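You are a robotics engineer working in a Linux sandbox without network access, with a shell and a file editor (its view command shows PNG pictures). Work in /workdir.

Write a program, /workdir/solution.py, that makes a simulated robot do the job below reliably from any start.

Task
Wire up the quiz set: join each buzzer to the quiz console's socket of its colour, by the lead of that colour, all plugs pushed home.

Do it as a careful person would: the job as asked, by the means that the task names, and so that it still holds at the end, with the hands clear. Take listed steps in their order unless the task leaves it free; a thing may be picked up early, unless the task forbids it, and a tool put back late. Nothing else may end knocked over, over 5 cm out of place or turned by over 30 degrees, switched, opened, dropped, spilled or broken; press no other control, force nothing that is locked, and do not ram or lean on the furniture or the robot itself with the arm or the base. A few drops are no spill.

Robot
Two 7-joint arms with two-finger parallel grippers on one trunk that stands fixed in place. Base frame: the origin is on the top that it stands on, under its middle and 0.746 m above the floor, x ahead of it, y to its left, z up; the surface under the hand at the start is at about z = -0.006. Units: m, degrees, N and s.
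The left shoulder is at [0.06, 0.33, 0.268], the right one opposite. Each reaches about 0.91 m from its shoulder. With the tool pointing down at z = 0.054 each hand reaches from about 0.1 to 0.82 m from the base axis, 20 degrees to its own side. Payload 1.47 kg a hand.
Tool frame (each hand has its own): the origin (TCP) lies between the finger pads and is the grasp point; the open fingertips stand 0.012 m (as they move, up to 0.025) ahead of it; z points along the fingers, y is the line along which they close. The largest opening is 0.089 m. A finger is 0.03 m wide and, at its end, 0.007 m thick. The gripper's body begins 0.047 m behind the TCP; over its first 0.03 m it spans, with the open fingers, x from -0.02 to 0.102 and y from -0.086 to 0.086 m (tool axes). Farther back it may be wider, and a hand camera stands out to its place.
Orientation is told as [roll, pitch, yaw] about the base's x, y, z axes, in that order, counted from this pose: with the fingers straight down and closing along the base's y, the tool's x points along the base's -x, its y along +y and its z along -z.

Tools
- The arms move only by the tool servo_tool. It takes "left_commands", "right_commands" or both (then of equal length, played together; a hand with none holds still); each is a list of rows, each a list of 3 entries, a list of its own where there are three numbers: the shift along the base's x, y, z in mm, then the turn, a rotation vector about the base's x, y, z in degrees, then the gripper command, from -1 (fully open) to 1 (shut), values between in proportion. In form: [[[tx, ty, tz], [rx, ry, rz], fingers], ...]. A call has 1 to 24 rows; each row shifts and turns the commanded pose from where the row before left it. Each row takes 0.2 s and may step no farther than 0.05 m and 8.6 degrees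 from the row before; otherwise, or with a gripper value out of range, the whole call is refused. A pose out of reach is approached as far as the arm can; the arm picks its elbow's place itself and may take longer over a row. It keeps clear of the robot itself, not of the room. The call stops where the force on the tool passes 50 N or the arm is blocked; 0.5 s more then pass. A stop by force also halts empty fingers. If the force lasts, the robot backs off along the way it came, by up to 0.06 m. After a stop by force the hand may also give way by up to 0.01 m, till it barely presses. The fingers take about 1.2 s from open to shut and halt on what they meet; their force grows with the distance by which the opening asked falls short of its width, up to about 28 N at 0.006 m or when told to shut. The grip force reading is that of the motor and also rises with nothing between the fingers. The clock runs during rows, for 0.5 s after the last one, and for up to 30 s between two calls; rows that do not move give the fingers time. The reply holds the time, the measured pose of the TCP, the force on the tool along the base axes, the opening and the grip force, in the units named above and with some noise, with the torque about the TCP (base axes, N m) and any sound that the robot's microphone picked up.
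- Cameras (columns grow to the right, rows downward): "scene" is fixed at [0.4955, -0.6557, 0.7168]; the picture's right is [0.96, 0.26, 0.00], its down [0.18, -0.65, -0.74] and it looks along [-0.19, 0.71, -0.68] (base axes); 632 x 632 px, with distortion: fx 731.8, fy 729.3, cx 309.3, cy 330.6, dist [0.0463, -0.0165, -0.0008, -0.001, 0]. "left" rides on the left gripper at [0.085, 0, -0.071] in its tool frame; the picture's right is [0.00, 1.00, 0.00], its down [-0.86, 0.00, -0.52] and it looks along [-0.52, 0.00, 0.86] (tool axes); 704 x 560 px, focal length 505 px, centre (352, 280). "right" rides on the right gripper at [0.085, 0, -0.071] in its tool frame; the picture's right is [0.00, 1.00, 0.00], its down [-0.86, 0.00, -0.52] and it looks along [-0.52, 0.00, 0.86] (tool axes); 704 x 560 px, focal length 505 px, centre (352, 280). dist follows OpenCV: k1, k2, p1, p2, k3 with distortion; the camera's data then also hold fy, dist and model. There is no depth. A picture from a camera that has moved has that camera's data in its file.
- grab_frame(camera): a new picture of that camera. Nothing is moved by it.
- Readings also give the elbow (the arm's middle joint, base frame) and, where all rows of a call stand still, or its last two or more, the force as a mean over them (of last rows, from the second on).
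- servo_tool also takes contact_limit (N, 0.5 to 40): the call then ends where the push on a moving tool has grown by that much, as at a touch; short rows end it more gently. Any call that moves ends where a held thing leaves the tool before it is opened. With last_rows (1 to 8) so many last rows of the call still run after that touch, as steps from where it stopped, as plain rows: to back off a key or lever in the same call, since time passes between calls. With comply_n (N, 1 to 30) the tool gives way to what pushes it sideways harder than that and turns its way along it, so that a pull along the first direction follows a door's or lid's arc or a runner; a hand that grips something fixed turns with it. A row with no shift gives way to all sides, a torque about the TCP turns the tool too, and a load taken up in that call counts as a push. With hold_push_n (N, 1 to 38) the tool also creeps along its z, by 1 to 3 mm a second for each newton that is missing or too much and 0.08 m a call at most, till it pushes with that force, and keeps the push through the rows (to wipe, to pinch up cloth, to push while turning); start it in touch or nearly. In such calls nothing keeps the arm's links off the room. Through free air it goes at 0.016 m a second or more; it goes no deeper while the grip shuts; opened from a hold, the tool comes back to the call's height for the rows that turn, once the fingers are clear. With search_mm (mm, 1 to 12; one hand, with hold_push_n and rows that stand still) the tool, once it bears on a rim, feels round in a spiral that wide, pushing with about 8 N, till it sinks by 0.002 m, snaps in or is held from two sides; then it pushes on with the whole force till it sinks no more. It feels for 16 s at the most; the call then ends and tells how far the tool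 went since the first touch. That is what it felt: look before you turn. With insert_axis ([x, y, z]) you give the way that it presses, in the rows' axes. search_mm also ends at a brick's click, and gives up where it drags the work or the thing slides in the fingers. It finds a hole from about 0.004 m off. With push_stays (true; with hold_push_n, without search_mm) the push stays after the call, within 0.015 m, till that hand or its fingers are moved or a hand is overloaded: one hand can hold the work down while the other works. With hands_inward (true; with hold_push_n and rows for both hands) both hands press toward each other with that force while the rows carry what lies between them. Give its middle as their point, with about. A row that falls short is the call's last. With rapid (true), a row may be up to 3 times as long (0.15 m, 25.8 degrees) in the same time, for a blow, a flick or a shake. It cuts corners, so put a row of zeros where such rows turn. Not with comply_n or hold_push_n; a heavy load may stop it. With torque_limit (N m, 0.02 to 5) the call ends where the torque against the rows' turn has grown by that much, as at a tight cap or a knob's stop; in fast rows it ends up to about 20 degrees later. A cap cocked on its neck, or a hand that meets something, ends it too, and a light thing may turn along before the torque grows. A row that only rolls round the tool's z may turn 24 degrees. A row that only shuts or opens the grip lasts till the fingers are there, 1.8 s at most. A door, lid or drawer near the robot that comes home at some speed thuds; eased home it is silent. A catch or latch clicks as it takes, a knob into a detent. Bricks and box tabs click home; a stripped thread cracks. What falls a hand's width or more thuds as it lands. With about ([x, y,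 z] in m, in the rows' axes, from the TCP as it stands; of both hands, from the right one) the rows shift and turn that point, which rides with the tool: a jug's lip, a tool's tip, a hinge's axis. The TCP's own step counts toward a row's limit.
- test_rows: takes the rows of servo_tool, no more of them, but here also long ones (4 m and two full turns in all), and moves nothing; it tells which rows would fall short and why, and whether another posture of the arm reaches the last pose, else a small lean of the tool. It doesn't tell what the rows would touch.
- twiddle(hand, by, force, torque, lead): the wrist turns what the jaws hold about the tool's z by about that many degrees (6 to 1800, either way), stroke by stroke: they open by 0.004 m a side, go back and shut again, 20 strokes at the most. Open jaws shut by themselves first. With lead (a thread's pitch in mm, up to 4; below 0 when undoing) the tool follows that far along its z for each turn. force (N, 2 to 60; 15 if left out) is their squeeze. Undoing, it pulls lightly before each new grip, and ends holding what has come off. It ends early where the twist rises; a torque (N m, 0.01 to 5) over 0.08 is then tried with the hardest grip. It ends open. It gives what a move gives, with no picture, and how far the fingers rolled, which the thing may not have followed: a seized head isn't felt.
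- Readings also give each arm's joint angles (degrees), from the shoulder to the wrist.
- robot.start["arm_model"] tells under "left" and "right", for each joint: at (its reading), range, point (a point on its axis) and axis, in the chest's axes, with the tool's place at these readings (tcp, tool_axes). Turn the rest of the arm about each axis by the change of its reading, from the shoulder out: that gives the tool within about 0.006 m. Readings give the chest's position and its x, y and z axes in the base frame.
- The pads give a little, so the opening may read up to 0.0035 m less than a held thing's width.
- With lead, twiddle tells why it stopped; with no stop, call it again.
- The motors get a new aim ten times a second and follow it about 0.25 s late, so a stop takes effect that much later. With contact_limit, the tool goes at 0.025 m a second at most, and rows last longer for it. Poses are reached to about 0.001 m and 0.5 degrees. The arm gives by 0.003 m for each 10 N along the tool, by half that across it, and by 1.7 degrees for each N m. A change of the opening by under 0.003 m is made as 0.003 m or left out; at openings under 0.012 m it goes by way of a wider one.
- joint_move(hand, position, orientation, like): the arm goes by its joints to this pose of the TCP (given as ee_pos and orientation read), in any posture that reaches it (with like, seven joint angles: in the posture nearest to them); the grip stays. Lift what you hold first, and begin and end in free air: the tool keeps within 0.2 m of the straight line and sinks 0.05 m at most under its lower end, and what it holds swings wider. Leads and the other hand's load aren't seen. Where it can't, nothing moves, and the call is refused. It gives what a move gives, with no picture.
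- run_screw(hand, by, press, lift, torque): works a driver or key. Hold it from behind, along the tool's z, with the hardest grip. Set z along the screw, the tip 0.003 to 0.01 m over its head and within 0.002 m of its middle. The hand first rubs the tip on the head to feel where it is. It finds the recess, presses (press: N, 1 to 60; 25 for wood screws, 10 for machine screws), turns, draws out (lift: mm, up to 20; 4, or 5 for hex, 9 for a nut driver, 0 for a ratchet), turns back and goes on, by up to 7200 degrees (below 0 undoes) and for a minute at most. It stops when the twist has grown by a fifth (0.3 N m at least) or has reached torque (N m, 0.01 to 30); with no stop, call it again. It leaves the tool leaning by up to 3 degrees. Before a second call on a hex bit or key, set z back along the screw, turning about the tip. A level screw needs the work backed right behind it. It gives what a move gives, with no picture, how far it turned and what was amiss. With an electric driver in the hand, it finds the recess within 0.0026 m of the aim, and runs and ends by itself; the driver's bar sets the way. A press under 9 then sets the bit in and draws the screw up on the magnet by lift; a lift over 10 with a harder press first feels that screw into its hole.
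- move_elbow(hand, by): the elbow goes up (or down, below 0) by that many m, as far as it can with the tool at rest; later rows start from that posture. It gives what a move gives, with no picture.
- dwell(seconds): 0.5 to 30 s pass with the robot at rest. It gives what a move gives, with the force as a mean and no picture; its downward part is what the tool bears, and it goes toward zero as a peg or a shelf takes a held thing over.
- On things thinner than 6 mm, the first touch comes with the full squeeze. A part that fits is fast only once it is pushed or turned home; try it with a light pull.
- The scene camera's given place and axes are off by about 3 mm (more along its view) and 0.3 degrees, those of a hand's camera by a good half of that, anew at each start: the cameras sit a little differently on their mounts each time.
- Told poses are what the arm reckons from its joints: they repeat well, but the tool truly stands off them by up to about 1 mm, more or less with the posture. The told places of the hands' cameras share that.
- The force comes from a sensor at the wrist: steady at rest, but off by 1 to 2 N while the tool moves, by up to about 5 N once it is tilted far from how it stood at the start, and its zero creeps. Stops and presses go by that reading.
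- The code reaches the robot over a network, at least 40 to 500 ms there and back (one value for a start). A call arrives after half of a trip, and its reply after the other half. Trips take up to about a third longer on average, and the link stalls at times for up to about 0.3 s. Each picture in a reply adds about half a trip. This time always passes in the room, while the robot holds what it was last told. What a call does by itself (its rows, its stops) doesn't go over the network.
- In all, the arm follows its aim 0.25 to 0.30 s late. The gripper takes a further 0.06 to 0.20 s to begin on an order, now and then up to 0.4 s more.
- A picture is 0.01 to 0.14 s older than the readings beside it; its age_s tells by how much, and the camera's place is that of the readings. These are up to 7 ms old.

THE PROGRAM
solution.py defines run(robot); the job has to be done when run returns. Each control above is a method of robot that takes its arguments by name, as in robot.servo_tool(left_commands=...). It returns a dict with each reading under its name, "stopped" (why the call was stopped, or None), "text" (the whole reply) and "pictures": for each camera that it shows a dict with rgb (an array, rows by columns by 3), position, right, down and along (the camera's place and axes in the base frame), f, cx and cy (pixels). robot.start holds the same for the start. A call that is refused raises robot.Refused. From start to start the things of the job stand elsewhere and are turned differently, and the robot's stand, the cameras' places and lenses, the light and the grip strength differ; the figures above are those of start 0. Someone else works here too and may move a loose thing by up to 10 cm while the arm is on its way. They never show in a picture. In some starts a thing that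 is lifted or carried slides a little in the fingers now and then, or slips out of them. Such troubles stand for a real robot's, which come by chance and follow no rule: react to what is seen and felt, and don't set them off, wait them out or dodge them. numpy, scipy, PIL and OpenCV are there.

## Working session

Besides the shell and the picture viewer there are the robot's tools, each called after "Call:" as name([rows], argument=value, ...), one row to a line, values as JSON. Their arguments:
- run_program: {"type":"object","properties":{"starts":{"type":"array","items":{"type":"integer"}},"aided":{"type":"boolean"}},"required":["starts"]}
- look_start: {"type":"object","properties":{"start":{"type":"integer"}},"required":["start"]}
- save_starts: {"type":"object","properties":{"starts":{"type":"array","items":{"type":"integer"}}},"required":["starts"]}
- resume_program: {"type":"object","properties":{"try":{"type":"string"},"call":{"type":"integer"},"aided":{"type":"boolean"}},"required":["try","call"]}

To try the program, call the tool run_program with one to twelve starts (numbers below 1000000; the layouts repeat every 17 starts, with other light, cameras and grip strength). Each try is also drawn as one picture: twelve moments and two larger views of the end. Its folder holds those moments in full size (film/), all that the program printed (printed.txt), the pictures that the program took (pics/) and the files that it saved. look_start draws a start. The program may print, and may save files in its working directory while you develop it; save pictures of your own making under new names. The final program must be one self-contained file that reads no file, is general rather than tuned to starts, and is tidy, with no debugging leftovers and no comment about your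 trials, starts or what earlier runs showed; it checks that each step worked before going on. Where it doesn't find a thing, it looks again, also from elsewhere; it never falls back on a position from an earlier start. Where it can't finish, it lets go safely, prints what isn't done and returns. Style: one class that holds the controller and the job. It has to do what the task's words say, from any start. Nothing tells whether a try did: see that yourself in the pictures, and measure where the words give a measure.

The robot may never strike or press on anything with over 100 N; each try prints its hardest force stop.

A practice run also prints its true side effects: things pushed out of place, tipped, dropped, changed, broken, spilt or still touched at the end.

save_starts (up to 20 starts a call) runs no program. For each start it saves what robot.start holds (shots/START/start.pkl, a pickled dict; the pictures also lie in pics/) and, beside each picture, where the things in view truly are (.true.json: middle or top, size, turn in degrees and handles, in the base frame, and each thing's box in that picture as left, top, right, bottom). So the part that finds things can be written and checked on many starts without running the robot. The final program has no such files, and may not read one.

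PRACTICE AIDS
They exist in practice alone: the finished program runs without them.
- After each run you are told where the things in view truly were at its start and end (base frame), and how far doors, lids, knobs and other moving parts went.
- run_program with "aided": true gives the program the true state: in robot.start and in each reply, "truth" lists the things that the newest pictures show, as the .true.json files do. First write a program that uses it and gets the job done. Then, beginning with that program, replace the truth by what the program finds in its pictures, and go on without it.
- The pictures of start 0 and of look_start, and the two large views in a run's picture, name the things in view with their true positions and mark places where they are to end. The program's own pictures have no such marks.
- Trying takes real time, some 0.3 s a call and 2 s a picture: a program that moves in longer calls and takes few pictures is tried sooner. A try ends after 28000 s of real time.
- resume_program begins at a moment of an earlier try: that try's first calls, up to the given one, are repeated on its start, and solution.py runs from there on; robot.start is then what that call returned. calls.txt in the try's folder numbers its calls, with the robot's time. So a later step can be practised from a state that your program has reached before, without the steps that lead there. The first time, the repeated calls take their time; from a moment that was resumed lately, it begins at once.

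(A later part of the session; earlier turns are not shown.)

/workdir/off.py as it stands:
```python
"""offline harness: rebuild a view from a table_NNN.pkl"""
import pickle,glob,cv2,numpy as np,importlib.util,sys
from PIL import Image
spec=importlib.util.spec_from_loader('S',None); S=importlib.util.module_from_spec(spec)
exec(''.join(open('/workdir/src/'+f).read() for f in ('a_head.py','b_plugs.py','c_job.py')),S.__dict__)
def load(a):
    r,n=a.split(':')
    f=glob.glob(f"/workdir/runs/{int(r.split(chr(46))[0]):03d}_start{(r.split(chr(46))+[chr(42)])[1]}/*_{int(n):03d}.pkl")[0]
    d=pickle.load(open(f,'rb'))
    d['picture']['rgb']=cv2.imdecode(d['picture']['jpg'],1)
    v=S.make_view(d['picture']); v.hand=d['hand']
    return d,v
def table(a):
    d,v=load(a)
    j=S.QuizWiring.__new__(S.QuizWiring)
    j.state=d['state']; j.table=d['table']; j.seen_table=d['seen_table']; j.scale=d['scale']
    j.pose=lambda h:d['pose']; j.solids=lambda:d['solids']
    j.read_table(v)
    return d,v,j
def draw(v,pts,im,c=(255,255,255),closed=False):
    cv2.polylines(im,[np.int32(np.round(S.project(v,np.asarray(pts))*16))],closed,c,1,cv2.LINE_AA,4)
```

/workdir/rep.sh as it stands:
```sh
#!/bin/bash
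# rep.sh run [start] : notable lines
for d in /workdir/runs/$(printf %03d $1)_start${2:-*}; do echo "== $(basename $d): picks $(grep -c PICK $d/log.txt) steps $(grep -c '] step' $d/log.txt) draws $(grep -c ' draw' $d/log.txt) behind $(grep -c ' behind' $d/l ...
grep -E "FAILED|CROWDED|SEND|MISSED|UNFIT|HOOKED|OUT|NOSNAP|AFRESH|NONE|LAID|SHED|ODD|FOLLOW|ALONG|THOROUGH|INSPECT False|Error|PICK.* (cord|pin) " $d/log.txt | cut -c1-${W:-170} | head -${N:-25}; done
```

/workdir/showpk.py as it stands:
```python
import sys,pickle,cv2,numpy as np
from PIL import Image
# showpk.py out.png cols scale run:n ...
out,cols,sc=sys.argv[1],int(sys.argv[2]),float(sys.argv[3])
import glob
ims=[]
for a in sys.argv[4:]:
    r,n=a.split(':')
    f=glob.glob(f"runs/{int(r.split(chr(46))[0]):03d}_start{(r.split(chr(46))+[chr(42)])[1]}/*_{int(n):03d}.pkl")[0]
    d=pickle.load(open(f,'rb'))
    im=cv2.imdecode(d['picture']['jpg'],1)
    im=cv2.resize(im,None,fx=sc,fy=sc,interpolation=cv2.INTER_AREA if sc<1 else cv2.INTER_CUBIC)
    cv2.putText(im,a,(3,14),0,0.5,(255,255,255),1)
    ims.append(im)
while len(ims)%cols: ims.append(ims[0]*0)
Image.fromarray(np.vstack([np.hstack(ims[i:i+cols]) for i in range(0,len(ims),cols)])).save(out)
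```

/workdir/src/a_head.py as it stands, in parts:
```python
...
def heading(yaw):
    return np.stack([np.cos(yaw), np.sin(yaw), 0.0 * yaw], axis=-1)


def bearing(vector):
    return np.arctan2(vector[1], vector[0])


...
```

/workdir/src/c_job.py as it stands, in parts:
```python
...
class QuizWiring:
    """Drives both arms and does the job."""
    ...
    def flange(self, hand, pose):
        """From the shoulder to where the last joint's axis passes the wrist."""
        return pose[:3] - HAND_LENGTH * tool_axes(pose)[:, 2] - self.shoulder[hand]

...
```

Call:
run_program(starts=[103,108,106,102,104,107], aided=true)

```text
start 103: the program ran to its end; ended at 782 s after 387 calls; force stops 0; side effects: none; picture: runs/020_start103/film.png
truly, at the start (base frame, m): yellow lead middle [0.727, 0.207, -0.004]; yellow plug middle [0.667, 0.12, 0.001], turned -174.0 degrees; yellow plug middle [0.758, 0.04, 0.001], turned -172.0 degrees; red lead middle [0.429, 0.122, -0.003]; red plug middle [0.445, -0.011, 0.001], turned -158.0 degrees; red plug middle [0.51, 0.018, 0.001], turned -156.0 degrees; blue lead middle [0.295, 0.11, -0.003]; blue plug middle [0.382, 0.018, 0.001], turned -155.0 degrees; blue plug middle [0.328, -0.019, 0.001], turned -150.0 degrees; green lead middle [0.187, 0.157, -0.002]; green plug middle [0.18, 0.043, 0.001], turned 141.0 degrees; green plug middle [0.136, 0.031, 0.001], turned 178.0 degrees
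truly, at the end (base frame, m): yellow lead middle [0.574, 0.048, 0.004]; yellow plug middle [0.516, -0.087, 0.022], turned -175.0 degrees; yellow plug middle [0.645, -0.075, 0.022], turned -175.0 degrees; red lead middle [0.579, -0.009, 0.015]; red plug middle [0.779, -0.063, 0.022], turned -174.0 degrees; red plug middle [0.469, -0.091, 0.022], turned -175.0 degrees; blue lead middle [0.308, -0.024, 0.012]; blue plug middle [0.422, -0.095, 0.022], turned -175.0 degrees; blue plug middle [0.112, -0.12, 0.022], turned -176.0 degrees; green lead middle [0.293, 0.025, 0.005]; green plug middle [0.375, -0.099, 0.022], turned -175.0 degrees; green plug middle [0.246, -0.109, 0.022], turned -175.0 degrees
All eight plugs are home.

start 108: the program ran to its end; ended at 1040 s after 562 calls; force stops 0; side effects: none; picture: runs/020_start108/film.png
truly, at the start (base frame, m): yellow lead middle [0.777, -0.037, -0.003]; yellow plug middle [0.806, -0.194, 0.002], turned -140.0 degrees; yellow plug middle [0.858, -0.11, 0.002], turned -160.0 degrees; red lead middle [0.636, 0.01, -0.002]; red plug middle [0.591, -0.115, 0.002], turned 175.0 degrees; red plug middle [0.661, -0.122, 0.002], turned 176.0 degrees; blue lead middle [0.496, 0.025, -0.001]; blue plug middle [0.517, -0.062, 0.002], turned 153.0 degrees; blue plug middle [0.462, -0.13, 0.002], turned 174.0 degrees; green lead middle [0.206, 0.124, -0.003]; green plug middle [0.235, -0.027, 0.002], turned -175.0 degrees; green plug middle [0.134, 0.015, 0.002], turned 161.0 degrees
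truly, at the end (base frame, m): yellow lead middle [0.665, -0.076, 0.019]; yellow plug middle [0.58, -0.2, 0.023], turned 175.0 degrees; yellow plug middle [0.707, -0.211, 0.023], turned 175.0 degrees; red lead middle [0.686, -0.093, 0.006]; red plug middle [0.532, -0.196, 0.023], turned 174.0 degrees; red plug middle [0.842, -0.223, 0.024], turned 175.0 degrees; blue lead middle [0.339, -0.062, 0.006]; blue plug middle [0.484, -0.191, 0.023], turned 175.0 degrees; blue plug middle [0.175, -0.162, 0.023], turned 175.0 degrees; green lead middle [0.412, -0.051, 0.005]; green plug middle [0.436, -0.187, 0.023], turned 175.0 degrees; green plug middle [0.309, -0.175, 0.023], turned 175.0 degrees
All eight plugs are home.

start 106: the program ran to its end; ended at 920 s after 450 calls; force stops 0; side effects: none; picture: runs/020_start106/film.png
truly, at the start (base frame, m): red lead middle [0.334, -0.012, -0.007]; red plug middle [0.444, -0.083, -0.002], turned -111.0 degrees; red plug middle [0.469, -0.018, -0.002], turned -110.0 degrees; blue lead middle [0.236, -0.295, -0.007]; blue plug middle [0.343, -0.277, -0.002], turned -99.0 degrees; blue plug middle [0.373, -0.304, -0.002], turned -83.0 degrees; green lead middle [0.267, -0.533, -0.007]; green plug middle [0.396, -0.423, -0.002], turned -65.0 degrees; green plug middle [0.364, -0.528, -0.002], turned -42.0 degrees
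truly, at the end (base frame, m): yellow lead middle [0.355, 0.0, 0.002]; yellow plug middle [0.486, 0.052, 0.019], turned -95.0 degrees; red lead middle [0.37, 0.037, 0.0]; red plug middle [0.472, -0.124, 0.019], turned -95.0 degrees; red plug middle [0.497, 0.186, 0.019], turned -94.0 degrees; blue lead middle [0.341, -0.309, 0.0]; blue plug middle [0.468, -0.171, 0.019], turned -94.0 degrees; blue plug middle [0.441, -0.481, 0.019], turned -95.0 degrees; green lead middle [0.339, -0.231, 0.022]; green plug middle [0.465, -0.218, 0.019], turned -95.0 degrees; green plug middle [0.452, -0.347, 0.019], turned -95.0 degrees
All eight plugs are home.

start 102: the program ran to its end; ended at 661 s after 333 calls; force stops 0; side effects: none; picture: runs/020_start102/film.png
truly, at the start (base frame, m): yellow lead middle [0.247, 0.342, -0.004]; yellow plug middle [0.393, 0.335, 0.001], turned -73.0 degrees; yellow plug middle [0.351, 0.408, 0.001], turned -93.0 degrees; red lead middle [0.338, 0.21, -0.004]; red plug middle [0.461, 0.197, 0.001], turned -89.0 degrees; red plug middle [0.484, 0.216, 0.001], turned -92.0 degrees; blue lead middle [0.215, 0.04, -0.001]; blue plug middle [0.35, 0.103, 0.001], turned -76.0 degrees; blue plug middle [0.319, 0.047, 0.001], turned -68.0 degrees; green lead middle [0.25, -0.051, -0.003]; green plug middle [0.405, -0.118, 0.001], turned -111.0 degrees; green plug middle [0.31, -0.119, 0.001], turned -120.0 degrees
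truly, at the end (base frame, m): yellow lead middle [0.357, 0.224, 0.005]; yellow plug middle [0.492, 0.17, 0.022], turned -93.0 degrees; yellow plug middle [0.497, 0.299, 0.022], turned -92.0 degrees; red lead middle [0.375, 0.282, 0.006]; red plug middle [0.49, 0.123, 0.022], turned -93.0 degrees; red plug middle [0.503, 0.434, 0.022], turned -92.0 degrees; blue lead middle [0.365, -0.076, 0.006]; blue plug middle [0.488, 0.075, 0.022], turned -92.0 degrees; blue plug middle [0.472, -0.235, 0.022], turned -93.0 degrees; green lead middle [0.359, -0.059, 0.004]; green plug middle [0.486, 0.028, 0.022], turned -92.0 degrees; green plug middle [0.478, -0.101, 0.022], turned -93.0 degrees
All eight plugs are home.

start 104: the program ran to its end; ended at 1120 s after 609 calls; force stops 0; side effects: none; picture: runs/020_start104/film.png
truly, at the start (base frame, m): yellow lead middle [0.238, 0.098, -0.004]; yellow plug middle [0.32, 0.118, 0.0], turned -28.0 degrees; yellow plug middle [0.364, 0.216, 0.0], turned -45.0 degrees; red lead middle [0.264, -0.022, -0.001]; red plug middle [0.341, 0.014, 0.0], turned -49.0 degrees; red plug middle [0.401, 0.081, 0.0], turned -45.0 degrees; blue lead middle [0.269, -0.1, -0.004]; blue plug middle [0.395, -0.048, 0.0], turned -74.0 degrees; blue plug middle [0.403, -0.127, 0.0], turned -84.0 degrees; green lead middle [0.26, -0.266, -0.004]; green plug middle [0.386, -0.277, 0.0], turned -124.0 degrees; green plug middle [0.377, -0.357, 0.0], turned -105.0 degrees
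truly, at the end (base frame, m): yellow lead middle [0.313, 0.104, 0.003]; yellow plug middle [0.449, 0.033, 0.023], turned -85.0 degrees; yellow plug middle [0.44, 0.155, 0.023], turned -85.0 degrees; red lead middle [0.324, 0.101, 0.003]; red plug middle [0.427, -0.077, 0.003], turned -115.0 degrees; red plug middle [0.429, 0.29, 0.023], turned -85.0 degrees; blue lead middle [0.36, -0.206, 0.007]; blue plug middle [0.458, -0.07, 0.023], turned -85.0 degrees; blue plug middle [0.483, -0.378, 0.023], turned -86.0 degrees; green lead middle [0.343, -0.176, 0.006]; green plug middle [0.462, -0.121, 0.023], turned -85.0 degrees
Not seen to be home: red lead at the console

start 107: the program ran to its end; ended at 793 s after 396 calls; force stops 0; side effects: none; picture: runs/020_start107/film.png
truly, at the start (base frame, m): yellow lead middle [0.27, 0.429, 0.002]; yellow plug middle [0.389, 0.309, 0.007], turned -128.0 degrees; yellow plug middle [0.344, 0.406, 0.007], turned -145.0 degrees; red lead middle [0.239, 0.158, 0.004]; red plug middle [0.363, 0.154, 0.007], turned -70.0 degrees; red plug middle [0.362, 0.189, 0.007], turned -88.0 degrees; blue lead middle [0.241, 0.02, 0.002]; blue plug middle [0.377, 0.056, 0.007], turned -87.0 degrees; blue plug middle [0.364, -0.065, 0.007], turned -96.0 degrees; green lead middle [0.219, -0.164, 0.002]; green plug middle [0.305, -0.131, 0.007], turned -94.0 degrees; green plug middle [0.374, -0.14, 0.007], turned -64.0 degrees
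truly, at the end (base frame, m): yellow lead middle [0.334, 0.221, 0.01]; yellow plug middle [0.466, 0.275, 0.029], turned -96.0 degrees; red lead middle [0.356, 0.237, 0.014]; red plug middle [0.448, 0.1, 0.029], turned -96.0 degrees; red plug middle [0.48, 0.409, 0.029], turned -96.0 degrees; blue lead middle [0.311, -0.083, 0.011]; blue plug middle [0.443, 0.051, 0.029], turned -96.0 degrees; blue plug middle [0.411, -0.257, 0.029], turned -96.0 degrees; green lead middle [0.334, -0.096, 0.018]; green plug middle [0.424, -0.123, 0.029], turned -96.0 degrees; green plug middle [0.438, 0.003, 0.029], turned -96.0 degrees
All eight plugs are home.
```

```bash
cd /workdir && N=30 ./rep.sh 20
```

```text
== 020_start102: picks 12 steps 19 draws 3 behind 1 surveys 3 [660s c333] END real 990
[289s c145] PICK#24 ok l blue pin (373,120,20|0,0,19) None o20 c2.6  dz 0.2 w 6.1
[302s c151]   LAID (442,136,114|0,0,19)
[378s c200] PICK#29 ok l red cord (385,188,20|0,0,31) None o20 c2.8  dz 0.2 w 3.4
[391s c205]   LAID (286,197,115|0,-1,24)
[405s c210]   MISSED left (319,375,286|1,13,357) at (311,374,288|1,14,356) [-172   33  168  134   -8   92  176] []
[409s c213]   MISSED left (464,217,129|0,0,356) at (355,336,247|0,10,354) [-175   27  175  138   -2   79  175] ['row 2: joint 1, 3, 7 at its end (1 is at the shoulder); s
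[411s c215]   MISSED left (460,217,129|0,0,356) at (361,331,241|0,9,354) [-175   26  175  138   -2   77  175] ['row 1: joint 1, 3, 7 at its end (1 is at the shoulder); sh
[412s c217]   MISSED left (456,217,129|0,0,356) at (368,326,234|0,9,353) [-174   24  175  138   -1   75  176] ['row 1: joint 1, 3, 7 at its end (1 is at the shoulder); sh
[416s c219]   MISSED left (464,217,129|0,0,356) at (374,320,227|-1,8,353) [-173   24  175  139   -1   73  176] ['row 1: joint 1, 3, 7 at its end (1 is at the shoulder); s
[418s c221]   MISSED left (467,217,90|0,0,360) at (379,316,220|-1,8,353) [-173   22  175  139   -1   71  176] ['row 1: joint 1, 3, 7 at its end (1 is at the shoulder); sh
[418s c221] PICK#35 FAILED l red barrel (467,217,20|0,0,360) ('buzzer', 0) o26 c1.9  dz 199.9 w 25.8
[488s c257]   MISSED left (463,217,129|0,0,357) at (456,311,162|0,0,353) [-172    9  175  138    0   51  176] ['row 5: joint 3, 7 at its end (1 is at the shoulder); short
[532s c276]   ALONG
[553s c287] PICK#44 ok r blue cord (258,-47,20|0,0,355) None o20 c3.2  dz 0.4 w 4.2
[568s c292]   LAID (359,-165,114|0,0,329)
== 020_start103: picks 8 steps 25 draws 1 behind 5 surveys 1 [782s c387] END real 1070
[553s c272]   ALONG
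[564s c278]   ALONG
[580s c285]   ALONG
[587s c289]   ALONG
[594s c293]   ALONG
[609s c300]   ALONG
[616s c304]   ALONG
[624s c308]   ALONG
[639s c315]   ALONG
[645s c319]   ALONG
[653s c323]   ALONG
[782s c387]   SEND right {} the arm was blocked; the commanded pose is now the measured one heard None F [-0.3  0.5 -0.1] w 0.0887
[782s c387]   MISSED right (478,-286,234|0,0,315) at (632,-127,176|1,0,328) [  -8   33   36   86  -20   66 -116] []
== 020_start104: picks 11 steps 70 draws 0 behind 1 surveys 5 [1120s c609] END real 1361
[327s c181] PICK#28 FAILED l red cord (327,-12,18|0,0,60) None o14 c2.9  dz 0.3 w 0.0
[383s c222]   ALONG
[440s c248]   ALONG
[485s c270] PICK#63 ok l green cord (301,-178,18|0,0,-30) None o20 c4.1  dz 0.5 w 3.6
[500s c275]   LAID (158,-132,111|0,0,-43)
[527s c291] PICK#68 ok r green cord (242,-155,18|0,0,281) None o20 c4.0  dz 0.2 w 4.1
[540s c296]   LAID (297,-56,112|0,0,286)
[541s c298]   ALONG
[562s c306]   ALONG
[599s c321] PICK#75 ok l green cord (300,-73,18|0,0,265) None o14 c4.4  dz 0.2 w 3.6
[614s c326]   LAID (152,-167,112|0,0,244)
[669s c353]   ALONG
[674s c357]   ALONG
[681s c361]   ALONG
[686s c365]   ALONG
[691s c369]   ALONG
[696s c373]   ALONG
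[701s c377]   ALONG
[707s c381]   ALONG
[712s c385]   ALONG
[717s c389]   ALONG
[722s c393]   ALONG
[728s c397]   ALONG
[733s c401]   ALONG
[738s c405]   ALONG
[744s c409]   ALONG
[762s c415]   ALONG
[778s c421]   ALONG
[794s c427]   ALONG
[809s c433]   ALONG
== 020_start106: picks 17 steps 21 draws 7 behind 4 surveys 1 [920s c450] END real 1329
[506s c247]   ALONG
[525s c257] PICK#32 ok r green pin (417,-418,16|0,0,17) None o14 c2.7  dz 0.1 w 6.0
[540s c262]   LAID (412,-294,111|0,0,-5)
[553s c271] PICK#34 ok r green pin (395,-310,16|0,0,5) None o14 c3.1  dz 0.5 w 5.6
[567s c277]   LAID (412,-296,111|0,0,-4)
[570s c281]   ALONG
[590s c290] PICK#38 ok r green cord (276,-321,18|0,5,4) None o20 c3.8  dz -1.2 w 3.2
[598s c291]   SEND right {'contact_limit': 11} LIMIT heard None F [ 2.2 -5.8 -1.9] w 0.0032
[608s c296]   LAID (334,-243,110|-1,5,17)
[630s c307] PICK#40 ok r green pin (372,-345,17|0,0,315) None o20 c3.5  dz -0.0 w 6.0
[648s c313]   LAID (413,-265,111|0,0,355)
[666s c323] PICK#42 ok l green pin (413,-271,16|0,0,-12) None o20 c3.5  dz -0.4 w 6.0
[679s c329]   LAID (416,-234,110|-1,0,-5)
[692s c338] PICK#44 ok l green pin (414,-246,16|0,0,-10) None o20 c3.8  dz 0.1 w 6.0
[706s c344]   LAID (390,-202,110|0,1,-5)
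[719s c353] PICK#46 ok l green pin (396,-206,16|0,0,1) None o20 c4.1  dz 0.2 w 5.6
[735s c359]   LAID (355,-259,110|-1,0,-5)
[736s c361]   ALONG
[759s c370] PICK#49 FAILED r green cord (271,-264,17|-1,5,370) None o20 c4.7  dz 2.7 w 44.0
[779s c381] PICK#51 ok r green cord (272,-233,16|0,0,312) None o20 c4.7  dz 0.5 w 3.6
[794s c386]   LAID (184,-185,110|0,0,336)
== 020_start107: picks 10 steps 19 draws 3 behind 5 surveys 6 [793s c396] END real 1011
[205s c124]   seat#17 yellow buzzer NONE true 11.4
[464s c232] PICK#35 ok r blue pin (396,-69,25|0,0,353) None o20 c2.7  dz 0.6 w 6.0
[479s c238]   LAID (382,-190,121|0,0,355)
[662s c320] PICK#46 ok l yellow cord (285,278,25|0,0,33) None o20 c3.2  dz 0.9 w 3.6
[677s c325]   LAID (351,135,120|0,0,13)
[773s c382] INSPECT False
== 020_start108: picks 16 steps 20 draws 3 behind 7 surveys 1 [1040s c562] END real 1545
[279s c139]   behind red buzzer 0.0 NOSNAP peak 20
[292s c146] PICK#20 ok r blue cord (440,-57,21|0,0,316) None o20 c2.9  dz 0.3 w 3.5
[298s c147]   SEND right {'contact_limit': 11} LIMIT heard None F [-3.5 -4.3 -0.9] w 0.0035
[306s c152]   LAID (502,-22,114|-1,1,315)
[313s c155]   MISSED right (477,-381,235|0,0,273) at (479,-378,238|0,-1,273) [ -28  -11   20  126    4   63 -103] []
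[325s c162] PICK#22 FAILED l blue cord (500,-26,20|0,0,292) None o20 c3.1  dz 1.3 w 44.0
[359s c179]   LAID (734,-129,114|-1,-10,290)
[436s c228] PICK#29 ok r blue pin (489,-124,21|0,0,259) None o20 c3.3  dz 0.1 w 6.0
[452s c234]   LAID (390,-146,116|0,0,265)
[533s c283]   ALONG
[550s c290]   ALONG
[577s c300]   ALONG
[608s c313] PICK#45 ok r blue cord (527,-28,20|0,0,332) None o20 c3.2  dz 1.0 w 3.5
[624s c318]   LAID (377,59,114|0,0,351)
[700s c364] PICK#50 ok l yellow cord (786,25,24|-11,-17,328) None o20 c4.3  dz -1.0 w 3.2
[719s c369]   LAID (555,-79,114|-10,-17,309)
[738s c379] PICK#52 ok r yellow cord (681,-24,21|0,0,320) None o20 c3.2  dz 0.6 w 3.2
[751s c384]   LAID (614,54,114|0,0,328)
[787s c400]   LAID (682,-24,115|0,0,-4)
[881s c455]   behind green buzzer 2.0 NOSNAP peak 42
[888s c461]   AFRESH red buzzer 8.5
[918s c479]   SHED True
[945s c496]   MISSED right (823,-196,115|-1,-27,265) at (824,-191,117|-1,-27,265) [  7  52   6  67 -18  35 -63] []
[971s c519] INSPECT False
[1011s c545]   behind green console 3.8 NOSNAP peak 42
[1015s c549] INSPECT False
```

```bash
cd /workdir; grep -vE "sock|grip#|push " runs/020_start104/log.txt | cut -c1-140 | sed -n '20,150p'
```

```text
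[215s c124]  look#21 r g(0.391,-0.275;-38|2.0)
[215s c124] step l yellow barrel (309,102,18|0,0,62) console 1.49
[221s c127]  look#22 l r(0.405,0.085;40|2.2) y(0.325,0.125;61|2.5)
[229s c132] PICK#22 ok l yellow barrel (315,106,18|0,0,61) ('console', 0) o27 c1.3  dz 0.0 w 15.3
[261s c147] step l red barrel (391,73,18|0,0,40) buzzer 1.06
[263s c149]  look#24 l r(0.406,0.084;40|2.2)
[271s c154] PICK#24 ok l red barrel (392,72,18|0,0,40) ('buzzer', 0) o27 c1.0  dz 0.2 w 15.3
[307s c168] step r green pin (413,-293,18|0,0,322) None 2.64
[312s c171]  look#26 r g(0.391,-0.275;-39|2.2)
[312s c171] step r green barrel (368,-255,18|0,0,321) console 1.03
[313s c173]  look#27 r g(0.391,-0.275;-38|2.0)
[313s c173] step l red cord (327,-12,18|0,0,60) None 2.91
[320s c176]  look#28 l
[327s c181] PICK#28 FAILED l red cord (327,-12,18|0,0,60) None o14 c2.9  dz 0.3 w 0.0
[331s c185]  look#29 l
[331s c185] survey 
[334s c187]  look#30 l
[340s c190]  look#31 r g(0.393,-0.278;-39|2.1)
[343s c192]  look#32 r r(0.428,-0.081;-34|1.5)BAD[-0.2 -4.7]-11 g(0.391,-0.276;-38|2.2)
[343s c192] step r green pin (409,-289,18|0,0,322) None 2.73
[347s c194]  look#33 r g(0.390,-0.275;-39|2.2)
[347s c194] step r green barrel (367,-255,18|0,0,321) console 1.37
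[349s c196]  look#34 r g(0.391,-0.275;-38|2.0)
[349s c196] step r green pin (414,-292,18|0,0,322) None 3.09
[351s c198]  look#35 r g(0.391,-0.275;-39|2.1)
[351s c198] step r green barrel (368,-255,18|0,0,321) console 1.70
[353s c200]  look#36 r g(0.391,-0.275;-38|2.0)
[353s c200] step r green pin (413,-292,18|0,0,322) None 3.41
[355s c202]  look#37 r g(0.391,-0.275;-39|2.1)
[355s c202] step r green barrel (368,-255,18|0,0,321) console 2.01
[357s c204]  look#38 r g(0.391,-0.275;-38|2.0)
[357s c204] step r green pin (413,-293,18|0,0,322) None 3.73
[359s c206]  look#39 r g(0.391,-0.275;-39|2.1)
[359s c206] step r green barrel (368,-255,18|0,0,321) console 2.35
[360s c208]  look#40 r g(0.391,-0.275;-38|2.0)
[360s c208] step r green pin (414,-292,18|0,0,322) None 4.05
[363s c210]  look#41 r g(0.390,-0.275;-39|2.1)
[363s c210] step r green barrel (368,-255,18|0,0,321) console 2.65
[364s c212]  look#42 r g(0.391,-0.275;-38|2.0)
[364s c212] step l green pin (413,-293,18|0,0,-38) None 4.34
[372s c215]  look#43 l g(0.395,-0.277;-39|2.0)
[372s c215] step l green barrel (372,-257,18|0,0,-39) console 1.54
[374s c217]  look#44 l g(0.394,-0.277;-39|1.9)
[374s c217] step r green pin (416,-294,18|0,0,321) None 3.43
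[382s c220]  look#45 r g(0.390,-0.275;-39|2.1)
[382s c220] step r green barrel (368,-255,18|0,0,321) console 3.03
[383s c222]  look#46 r g(0.391,-0.275;-38|2.0)
[383s c222]   ALONG
[390s c225]  look#47 l g(0.395,-0.275;-38|2.1)
[396s c228]  look#48 r g(0.393,-0.277;-38|2.1)
[396s c228] step l green barrel (369,-259,18|0,0,-38) console 1.85
[405s c231]  look#49 l g(0.394,-0.277;-39|2.0)
[405s c231] survey 
[409s c233]  look#50 l
[415s c236]  look#51 r g(0.393,-0.279;-39|2.1)
[418s c238]  look#52 r r(0.428,-0.081;-35|1.5)BAD[-0.5 -4.8]-12 g(0.391,-0.276;-38|2.2)
[418s c238] step l green pin (408,-289,18|0,0,-38) None 3.73
[428s c241]  look#53 l g(0.395,-0.277;-39|2.1)
[428s c241] step l green barrel (372,-257,18|0,0,-39) console 1.98
[430s c243]  look#54 l g(0.395,-0.277;-39|2.0)
[430s c243] step r green pin (417,-295,18|0,0,321) None 3.84
[438s c246]  look#55 r g(0.390,-0.275;-39|2.1)
[438s c246] step r green barrel (368,-255,18|0,0,321) console 3.41
[440s c248]  look#56 r g(0.391,-0.275;-38|1.9)
[440s c248]   ALONG
[443s c250]  look#57 r g(0.394,-0.279;-38|2.0)
[445s c252]  look#58 r g(0.392,-0.277;-39|2.0)
[445s c252] step r green pin (413,-296,18|0,0,321) None 3.91
[449s c254]  look#59 r g(0.390,-0.275;-39|2.1)
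[449s c254] survey 
[455s c257]  look#60 l
[463s c260]  look#61 r g(0.393,-0.278;-39|2.0)
[466s c262]  look#62 r g(0.391,-0.276;-38|2.1)
[466s c262] step l green cord (298,-179,18|0,0,-34) None 4.13
[476s c265]  look#63 l g(0.394,-0.276;-39|2.1)
[485s c270] PICK#63 ok l green cord (301,-178,18|0,0,-30) None o20 c4.1  dz 0.5 w 3.6
[500s c275]   LAID (158,-132,111|0,0,-43)
[501s c277]  look#64 l g(0.285,-0.230;-52|2.1)
[501s c277] survey 
[505s c279]  look#65 l
[513s c282]  look#66 r g(0.284,-0.233;-50|2.1)
[515s c284]  look#67 r r(0.429,-0.080;-34|1.5)BAD[-0.3 -3.9]-11 g(0.281,-0.231;-53|2.2)
[515s c284] step r green cord (242,-167,18|0,0,284) None 4.05
[519s c286]  look#68 r g(0.284,-0.229;-51|2.0)
[527s c291] PICK#68 ok r green cord (242,-155,18|0,0,281) None o20 c4.0  dz 0.2 w 4.1
[540s c296]   LAID (297,-56,112|0,0,286)
[541s c298]  look#69 r g(0.312,-0.166;-73|2.0)
[541s c298]   ALONG
[550s c301]  look#70 l g(0.315,-0.167;-74|2.4)
[559s c304]  look#71 r g(0.312,-0.169;-73|2.2)
[559s c304] step r red barrel (403,-63,18|0,0,326) console 4.37
[562s c306]  look#72 r g(0.311,-0.167;-71|1.7)
[562s c306]   ALONG
[569s c309]  look#73 l g(0.317,-0.166;-70|2.3)
[578s c312]  look#74 r g(0.312,-0.169;-73|2.3)
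[578s c312] step l green cord (298,-85,18|0,0,265) None 4.41
[590s c316]  look#75 l g(0.313,-0.167;-73|2.1)
[599s c321] PICK#75 ok l green cord (300,-73,18|0,0,265) None o14 c4.4  dz 0.2 w 3.6
[614s c326]   LAID (152,-167,112|0,0,244)
[616s c328]  look#76 l g(0.175,-0.215;-119|2.0)
[616s c328] step r green barrel (186,-195,19|-4,2,241) console 2.97
[627s c332]  look#77 r g(0.176,-0.213;-119|2.0)
[634s c336] PICK#77 ok r green barrel (188,-192,19|-4,2,241) ('console', 0) o27 c2.8  dz -1.0 w 15.3
[669s c353]   ALONG
[672s c355]  look#79 r
[672s c355] step r red barrel (403,-63,18|0,0,326) console 4.62
[674s c357]  look#80 r
[674s c357]   ALONG
[678s c359]  look#81 r
[678s c359] step r red barrel (403,-63,18|0,0,326) console 4.88
[681s c361]  look#82 r
[681s c361]   ALONG
[683s c363]  look#83 r
[683s c363] step r red barrel (403,-63,18|0,0,326) console 5.15
[686s c365]  look#84 r
[686s c365]   ALONG
[688s c367]  look#85 r
[688s c367] step r red barrel (403,-63,18|0,0,326) console 5.40
[691s c369]  look#86 r
[691s c369]   ALONG
[694s c371]  look#87 r
[694s c371] step r red barrel (403,-63,18|0,0,326) console 5.66
[696s c373]  look#88 r
[696s c373]   ALONG
[699s c375]  look#89 r
[699s c375] step r red barrel (403,-63,18|0,0,326) console 5.93
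[701s c377]  look#90 r
[701s c377]   ALONG
[704s c379]  look#91 r
[704s c379] step r red barrel (403,-63,18|0,0,326) console 6.18
[707s c381]  look#92 r
```

```bash
cd /workdir && python3 showpk.py view/a.png 3 0.75 20.104:26 20.104:27 20.104:32 20.104:72 20.104:79 20.104:80 20.104:81 20.104:83 20.104:28; grep -vE "sock|grip#|push " runs/020_start104/log.txt | cut -c1-140 | sed -n '1,19p'; grep -vE "sock|grip#|push " runs/020_start103/log.txt | cut -c1-120 | sed -n '/c260/,/c345/p' | head -60
```

```text
[19s c15] survey 
[22s c18]  look#7 l r(0.406,0.084;45|2.3) r(0.346,0.016;40|2.3) y(0.369,0.219;45|2.5) y(0.324,0.121;62|2.4) b(0.401,-0.047;15|2.0)
[29s c21]  look#8 r r(0.402,0.083;46|2.2) r(0.342,0.015;41|2.2) y(0.320,0.121;62|2.3) y(0.364,0.219;46|2.3) g(0.389,-0.282;-34|2.1) b(0.406,
[32s c23]  look#9 r g(0.386,-0.282;-36|2.3) g(0.379,-0.359;-15|2.1) b(0.404,-0.127;6|2.3)
[32s c23] step r blue barrel (377,-54,18|0,0,376) console 0.65
[40s c29]  look#12 r r(0.342,0.015;41|2.2) r(0.402,0.083;45|2.1) b(0.406,-0.129;7|2.1) b(0.397,-0.049;16|2.0)
[48s c34] PICK#12 ok r blue barrel (376,-55,18|0,0,376) ('console', 0) o27 c0.6  dz -0.7 w 15.3
[74s c49] step r red barrel (319,-5,17|0,0,401) console 0.73
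[77s c51]  look#14 r r(0.402,0.082;45|2.1) r(0.364,0.030;47|2.0)
[77s c51] step l yellow barrel (349,203,17|0,0,46) buzzer 0.98
[84s c54]  look#15 l r(0.404,0.087;40|1.4) y(0.369,0.220;45|2.5)
[92s c59] PICK#15 ok l yellow barrel (353,205,17|0,0,45) ('buzzer', 0) o27 c0.9  dz 0.3 w 15.3
[119s c74] step r green barrel (358,-354,18|0,0,345) buzzer 1.02
[124s c77]  look#17 r g(0.386,-0.279;-34|2.2) g(0.378,-0.358;-15|2.0)
[132s c82] PICK#17 ok r green barrel (357,-352,18|0,0,345) ('buzzer', 0) o27 c1.0  dz 0.2 w 15.3
[166s c98] step r blue barrel (384,-132,17|0,0,367) buzzer 1.33
[168s c100]  look#19 r g(0.389,-0.279;-32|1.0) b(0.405,-0.128;7|2.1)
[176s c105] PICK#19 ok r blue barrel (383,-130,17|0,0,367) ('buzzer', 0) o27 c1.3  dz 0.2 w 15.3
[212s c121] step r green barrel (367,-265,18|0,0,328) console 1.33
```

View /workdir/view/a.png

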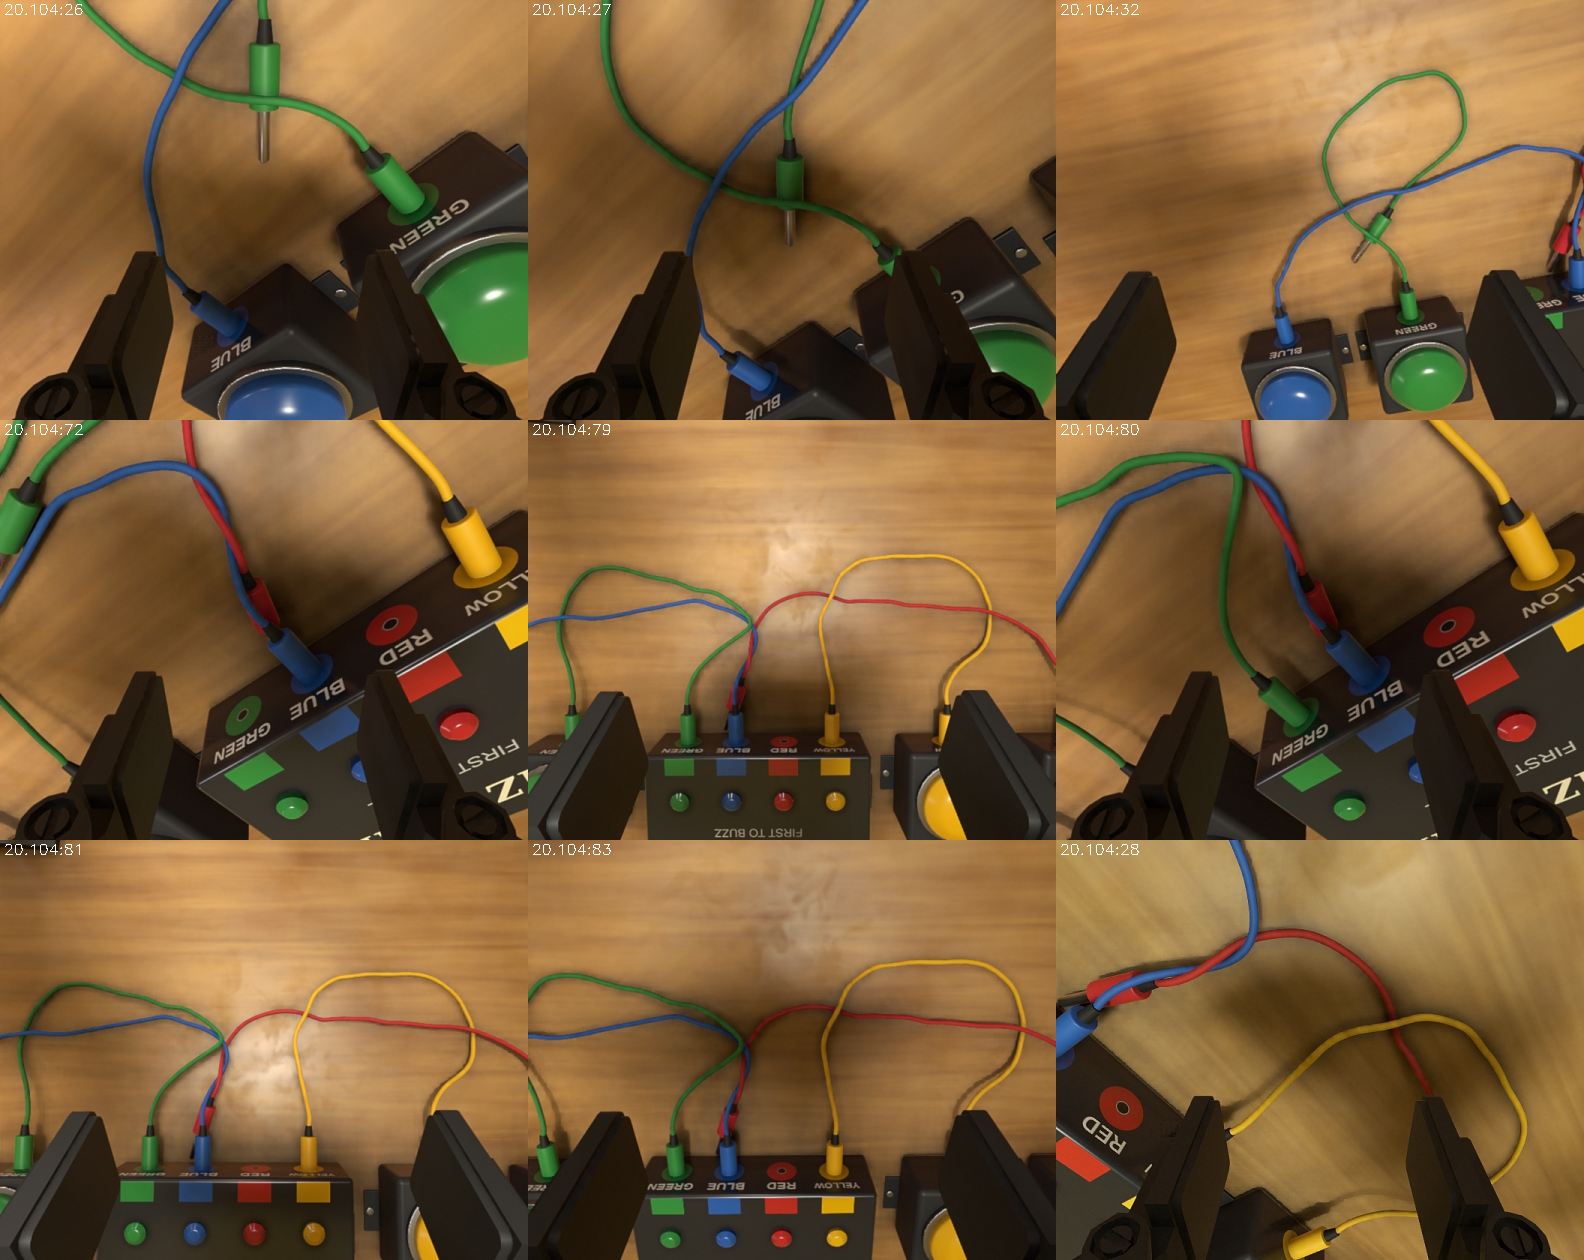

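```bash
cd /workdir
cat > t_elbow.py <<'EOF'
from off import *
for r in sys.argv[1:]:
    run,st=r.split('.')
    d0=f"runs/{int(run):03d}_start{st}"
    j=S.QuizWiring.__new__(S.QuizWiring); vars(j).update(pickle.load(open(sorted(glob.glob(d0+'/job_*.bin'))[-1],'rb')))
    out=[];last=None
    for f in sorted(glob.glob(d0+'/*.pkl'),key=lambda f:f[-7:]):
        d=pickle.load(open(f,'rb')); j.state=d['state']; h='right'
        if d['hand']!=h: continue
        pose=j.pose(h); el=np.array(j.state[h+'_elbow'])
        aside=(el-j.shoulder[h])@S.heading(S.bearing(j.flange(h,pose))+np.pi/2)
        out.append('%s:%d/%d/%d'%(f[-7:-4],aside*1000,(el-j.row.origin)@S.heading(j.row.yaw)*1000,j.state[h+'_joint angles'][6]))
    print(r,'shoulder behind',int((j.shoulder['right']-j.row.origin)@S.heading(j.row.yaw)*1000),' '.join(out))
EOF
python3 t_elbow.py 20.103 20.108 20.104; tail -12 runs/020_start103/calls.txt | cut -c1-150; grep -c move_elbow runs/020_start*/calls.txt; python3 showpk.py view/a.png 4 0.55 20.106:32 20.106:33 20.106:35 20.106:38 20.106:41 20.106:43 20.106:45 20.106:47 20.107:17 20.103:44 20.103:45 20.103:47; grep -E "look#4[3-8]|c27[0-9]" runs/020_start103/log.txt | cut -c1-120
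```

```text
20.103 shoulder behind 192 010:-29/145/-58 011:-46/150/-43 012:-13/165/-54 013:-40/154/-61 014:18/154/15 015:-34/148/-42 016:10/165/-61 017:50/165/-20 018:-15/148/-51 019:37/168/-65 020:-50/138/-65 021:-46/145/-46 022:-26/168/-58 023:14/160/-83 033:-30/159/-76 036:-34/156/-84 040:29/175/-87 041:-30/151/-85 043:-34/154/-83 044:24/165/-68 045:-33/154/-84 046:34/170/-88 047:-35/155/-84 049:-38/157/-82 050:27/163/-68 051:-38/157/-83 052:39/165/-88 053:-42/161/-83 055:-41/158/-82 056:28/161/-69 057:-45/163/-82 058:48/158/-89 059:-49/166/-81 067:-18/172/-59 068:-52/166/-59 069:-28/138/-119
20.108 shoulder behind 169 008:-22/130/-54 010:-47/125/-51 011:-50/132/-49 012:-41/115/-22 013:59/163/-5 014:-1/130/-51 015:43/160/-43 016:-46/137/-43 017:-52/119/-54 018:-28/93/-53 019:-41/135/-58 020:-29/135/-84 021:-63/121/-87 024:-24/114/-112 025:-33/103/-82 026:-12/77/-93 027:-38/116/-55 028:-30/145/-65 029:-16/135/-48 030:22/147/-60 037:-31/90/-53 038:-12/136/-40 040:-6/133/-69 041:-28/95/-99 042:-4/131/-38 044:-12/97/-56 045:-29/94/-115 046:-33/91/-112 047:-15/111/-72 048:-19/110/-53 049:-8/129/-54 052:-12/40/-79 053:-33/35/-106 056:-21/45/-125 057:-12/82/-66 060:-8/142/-64 061:-19/118/-69 062:-25/109/-118 063:-11/76/-58 064:-17/107/-63 066:16/192/-107 067:0/143/-59 068:-14/149/-84 069:-2/131/-59 072:-16/120/-50 073:-13/80/-62 074:-18/91/-102
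20.104 shoulder behind -424 008:-4/-450/-140 009:-96/-550/-156 012:0/-386/-154 013:-2/-343/-145 014:2/-396/-169 017:-35/-506/-161 018:-2/-381/-170 019:0/-413/-154 020:-62/-390/-175 021:-43/-477/-127 026:-29/-438/-129 027:-34/-474/-120 031:-4/-450/-140 032:-96/-550/-156 033:-28/-441/-128 034:-33/-475/-120 035:-27/-436/-130 036:-33/-474/-120 037:-29/-439/-129 038:-33/-474/-121 039:-27/-436/-129 040:-33/-475/-120 041:-28/-437/-130 042:-33/-475/-120 045:-25/-436/-128 046:-35/-475/-120 048:0/-373/-167 051:-3/-450/-140 052:-95/-550/-156 055:-30/-435/-129 056:-35/-474/-120 057:3/-360/-146 058:-38/-456/-158 059:-29/-437/-129 061:-4/-449/-140 062:-103/-550/-155 066:-10/-445/-139 067:-112/-548/-154 068:35/-563/-68 069:21/-445/-61 071:4/-420/-146 072:-1/-372/-108 074:-3/-349/-150 077:48/-605/-20 078:4/-366/-148 079:3/-359/-146 080:1/-375/-108 081:10/-289/-151 082:0/-375/-108 083:-5/-417/-139 084:0/-373/-108 085:1/-360/-145 086:0/-373/-108 087:0/-286/-150 088:0/-373/-108 089:0/-421/-139 090:0/-373/-108 091:-1/-359/-145 092:0/-373/-108 093:-6/-280/-148 094:0/-373/-108 095:4/-423/-140 096:0/-374/-108 097:-2/-358/-144 098:-1/-373/-108 099:-5/-282/-148 100:0/-373/-108 101:4/-423/-140 102:0/-372/-108 103:-2/-359/-144 104:0/-373/-108 105:-4/-283/-148 106:0/-373/-108 107:3/-424/-140 109:0/-360/-145 111:0/-284/-150 113:2/-422/-139 115:0/-360/-145 117:4/-285/-150 118:1/-374/-109 119:-2/-419/-139 121:1/-358/-145 122:0/-375/-108 125:-4/-419/-138 127:3/-363/-146 128:1/-374/-109 131:-8/-415/-138 132:1/-372/-108 133:3/-360/-146 134:1/-374/-108 137:-4/-416/-139 139:2/-362/-145 140:1/-374/-108 143:-7/-417/-139 144:1/-373/-108 145:2/-360/-146 146:1/-374/-108 147:-7/-401/170 148:-3/-406/162 152:15/-315/168 153:5/-330/165 157:-30/-461/170 162:-10/-402/170 163:-6/-406/163 167:18/-315/168 168:7/-330/165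 172:-31/-461/171
376 761.3 s grab_frame
377 763.3 s servo_tool
378 763.6 s grab_frame
379 768.6 s servo_tool
380 770.1 s move_elbow
381 772.6 s servo_tool
382 773.0 s grab_frame
383 775.5 s servo_tool
384 775.8 s grab_frame
385 778.6 s servo_tool
386 778.9 s grab_frame
387 781.7 s servo_tool
runs/020_start102/calls.txt:7
runs/020_start103/calls.txt:9
runs/020_start104/calls.txt:4
runs/020_start106/calls.txt:7
runs/020_start107/calls.txt:11
runs/020_start108/calls.txt:2
[549s c270]   push in it sank [30.2  0.8  0.1] snap peak 22
[553s c272]   ALONG
[561s c276]  look#40 r r(0.452,-0.020;-48|2.4)
[561s c276] step r red barrel (441,-6,20|0,0,312) buzzer 2.04
[564s c278]  look#41 r r(0.452,-0.021;-48|2.1)
[564s c278]   ALONG
[580s c285]  look#43 r r(0.451,-0.021;-48|2.0)
[583s c287]  look#44 r r(0.452,-0.020;-48|2.1)
[587s c289]  look#45 r r(0.452,-0.021;-48|2.1)
[590s c291]  look#46 r r(0.452,-0.021;-48|2.4)
[594s c293]  look#47 r r(0.451,-0.021;-48|2.1)
[601s c296]  look#48 l r(0.451,-0.019;-48|2.1)
```

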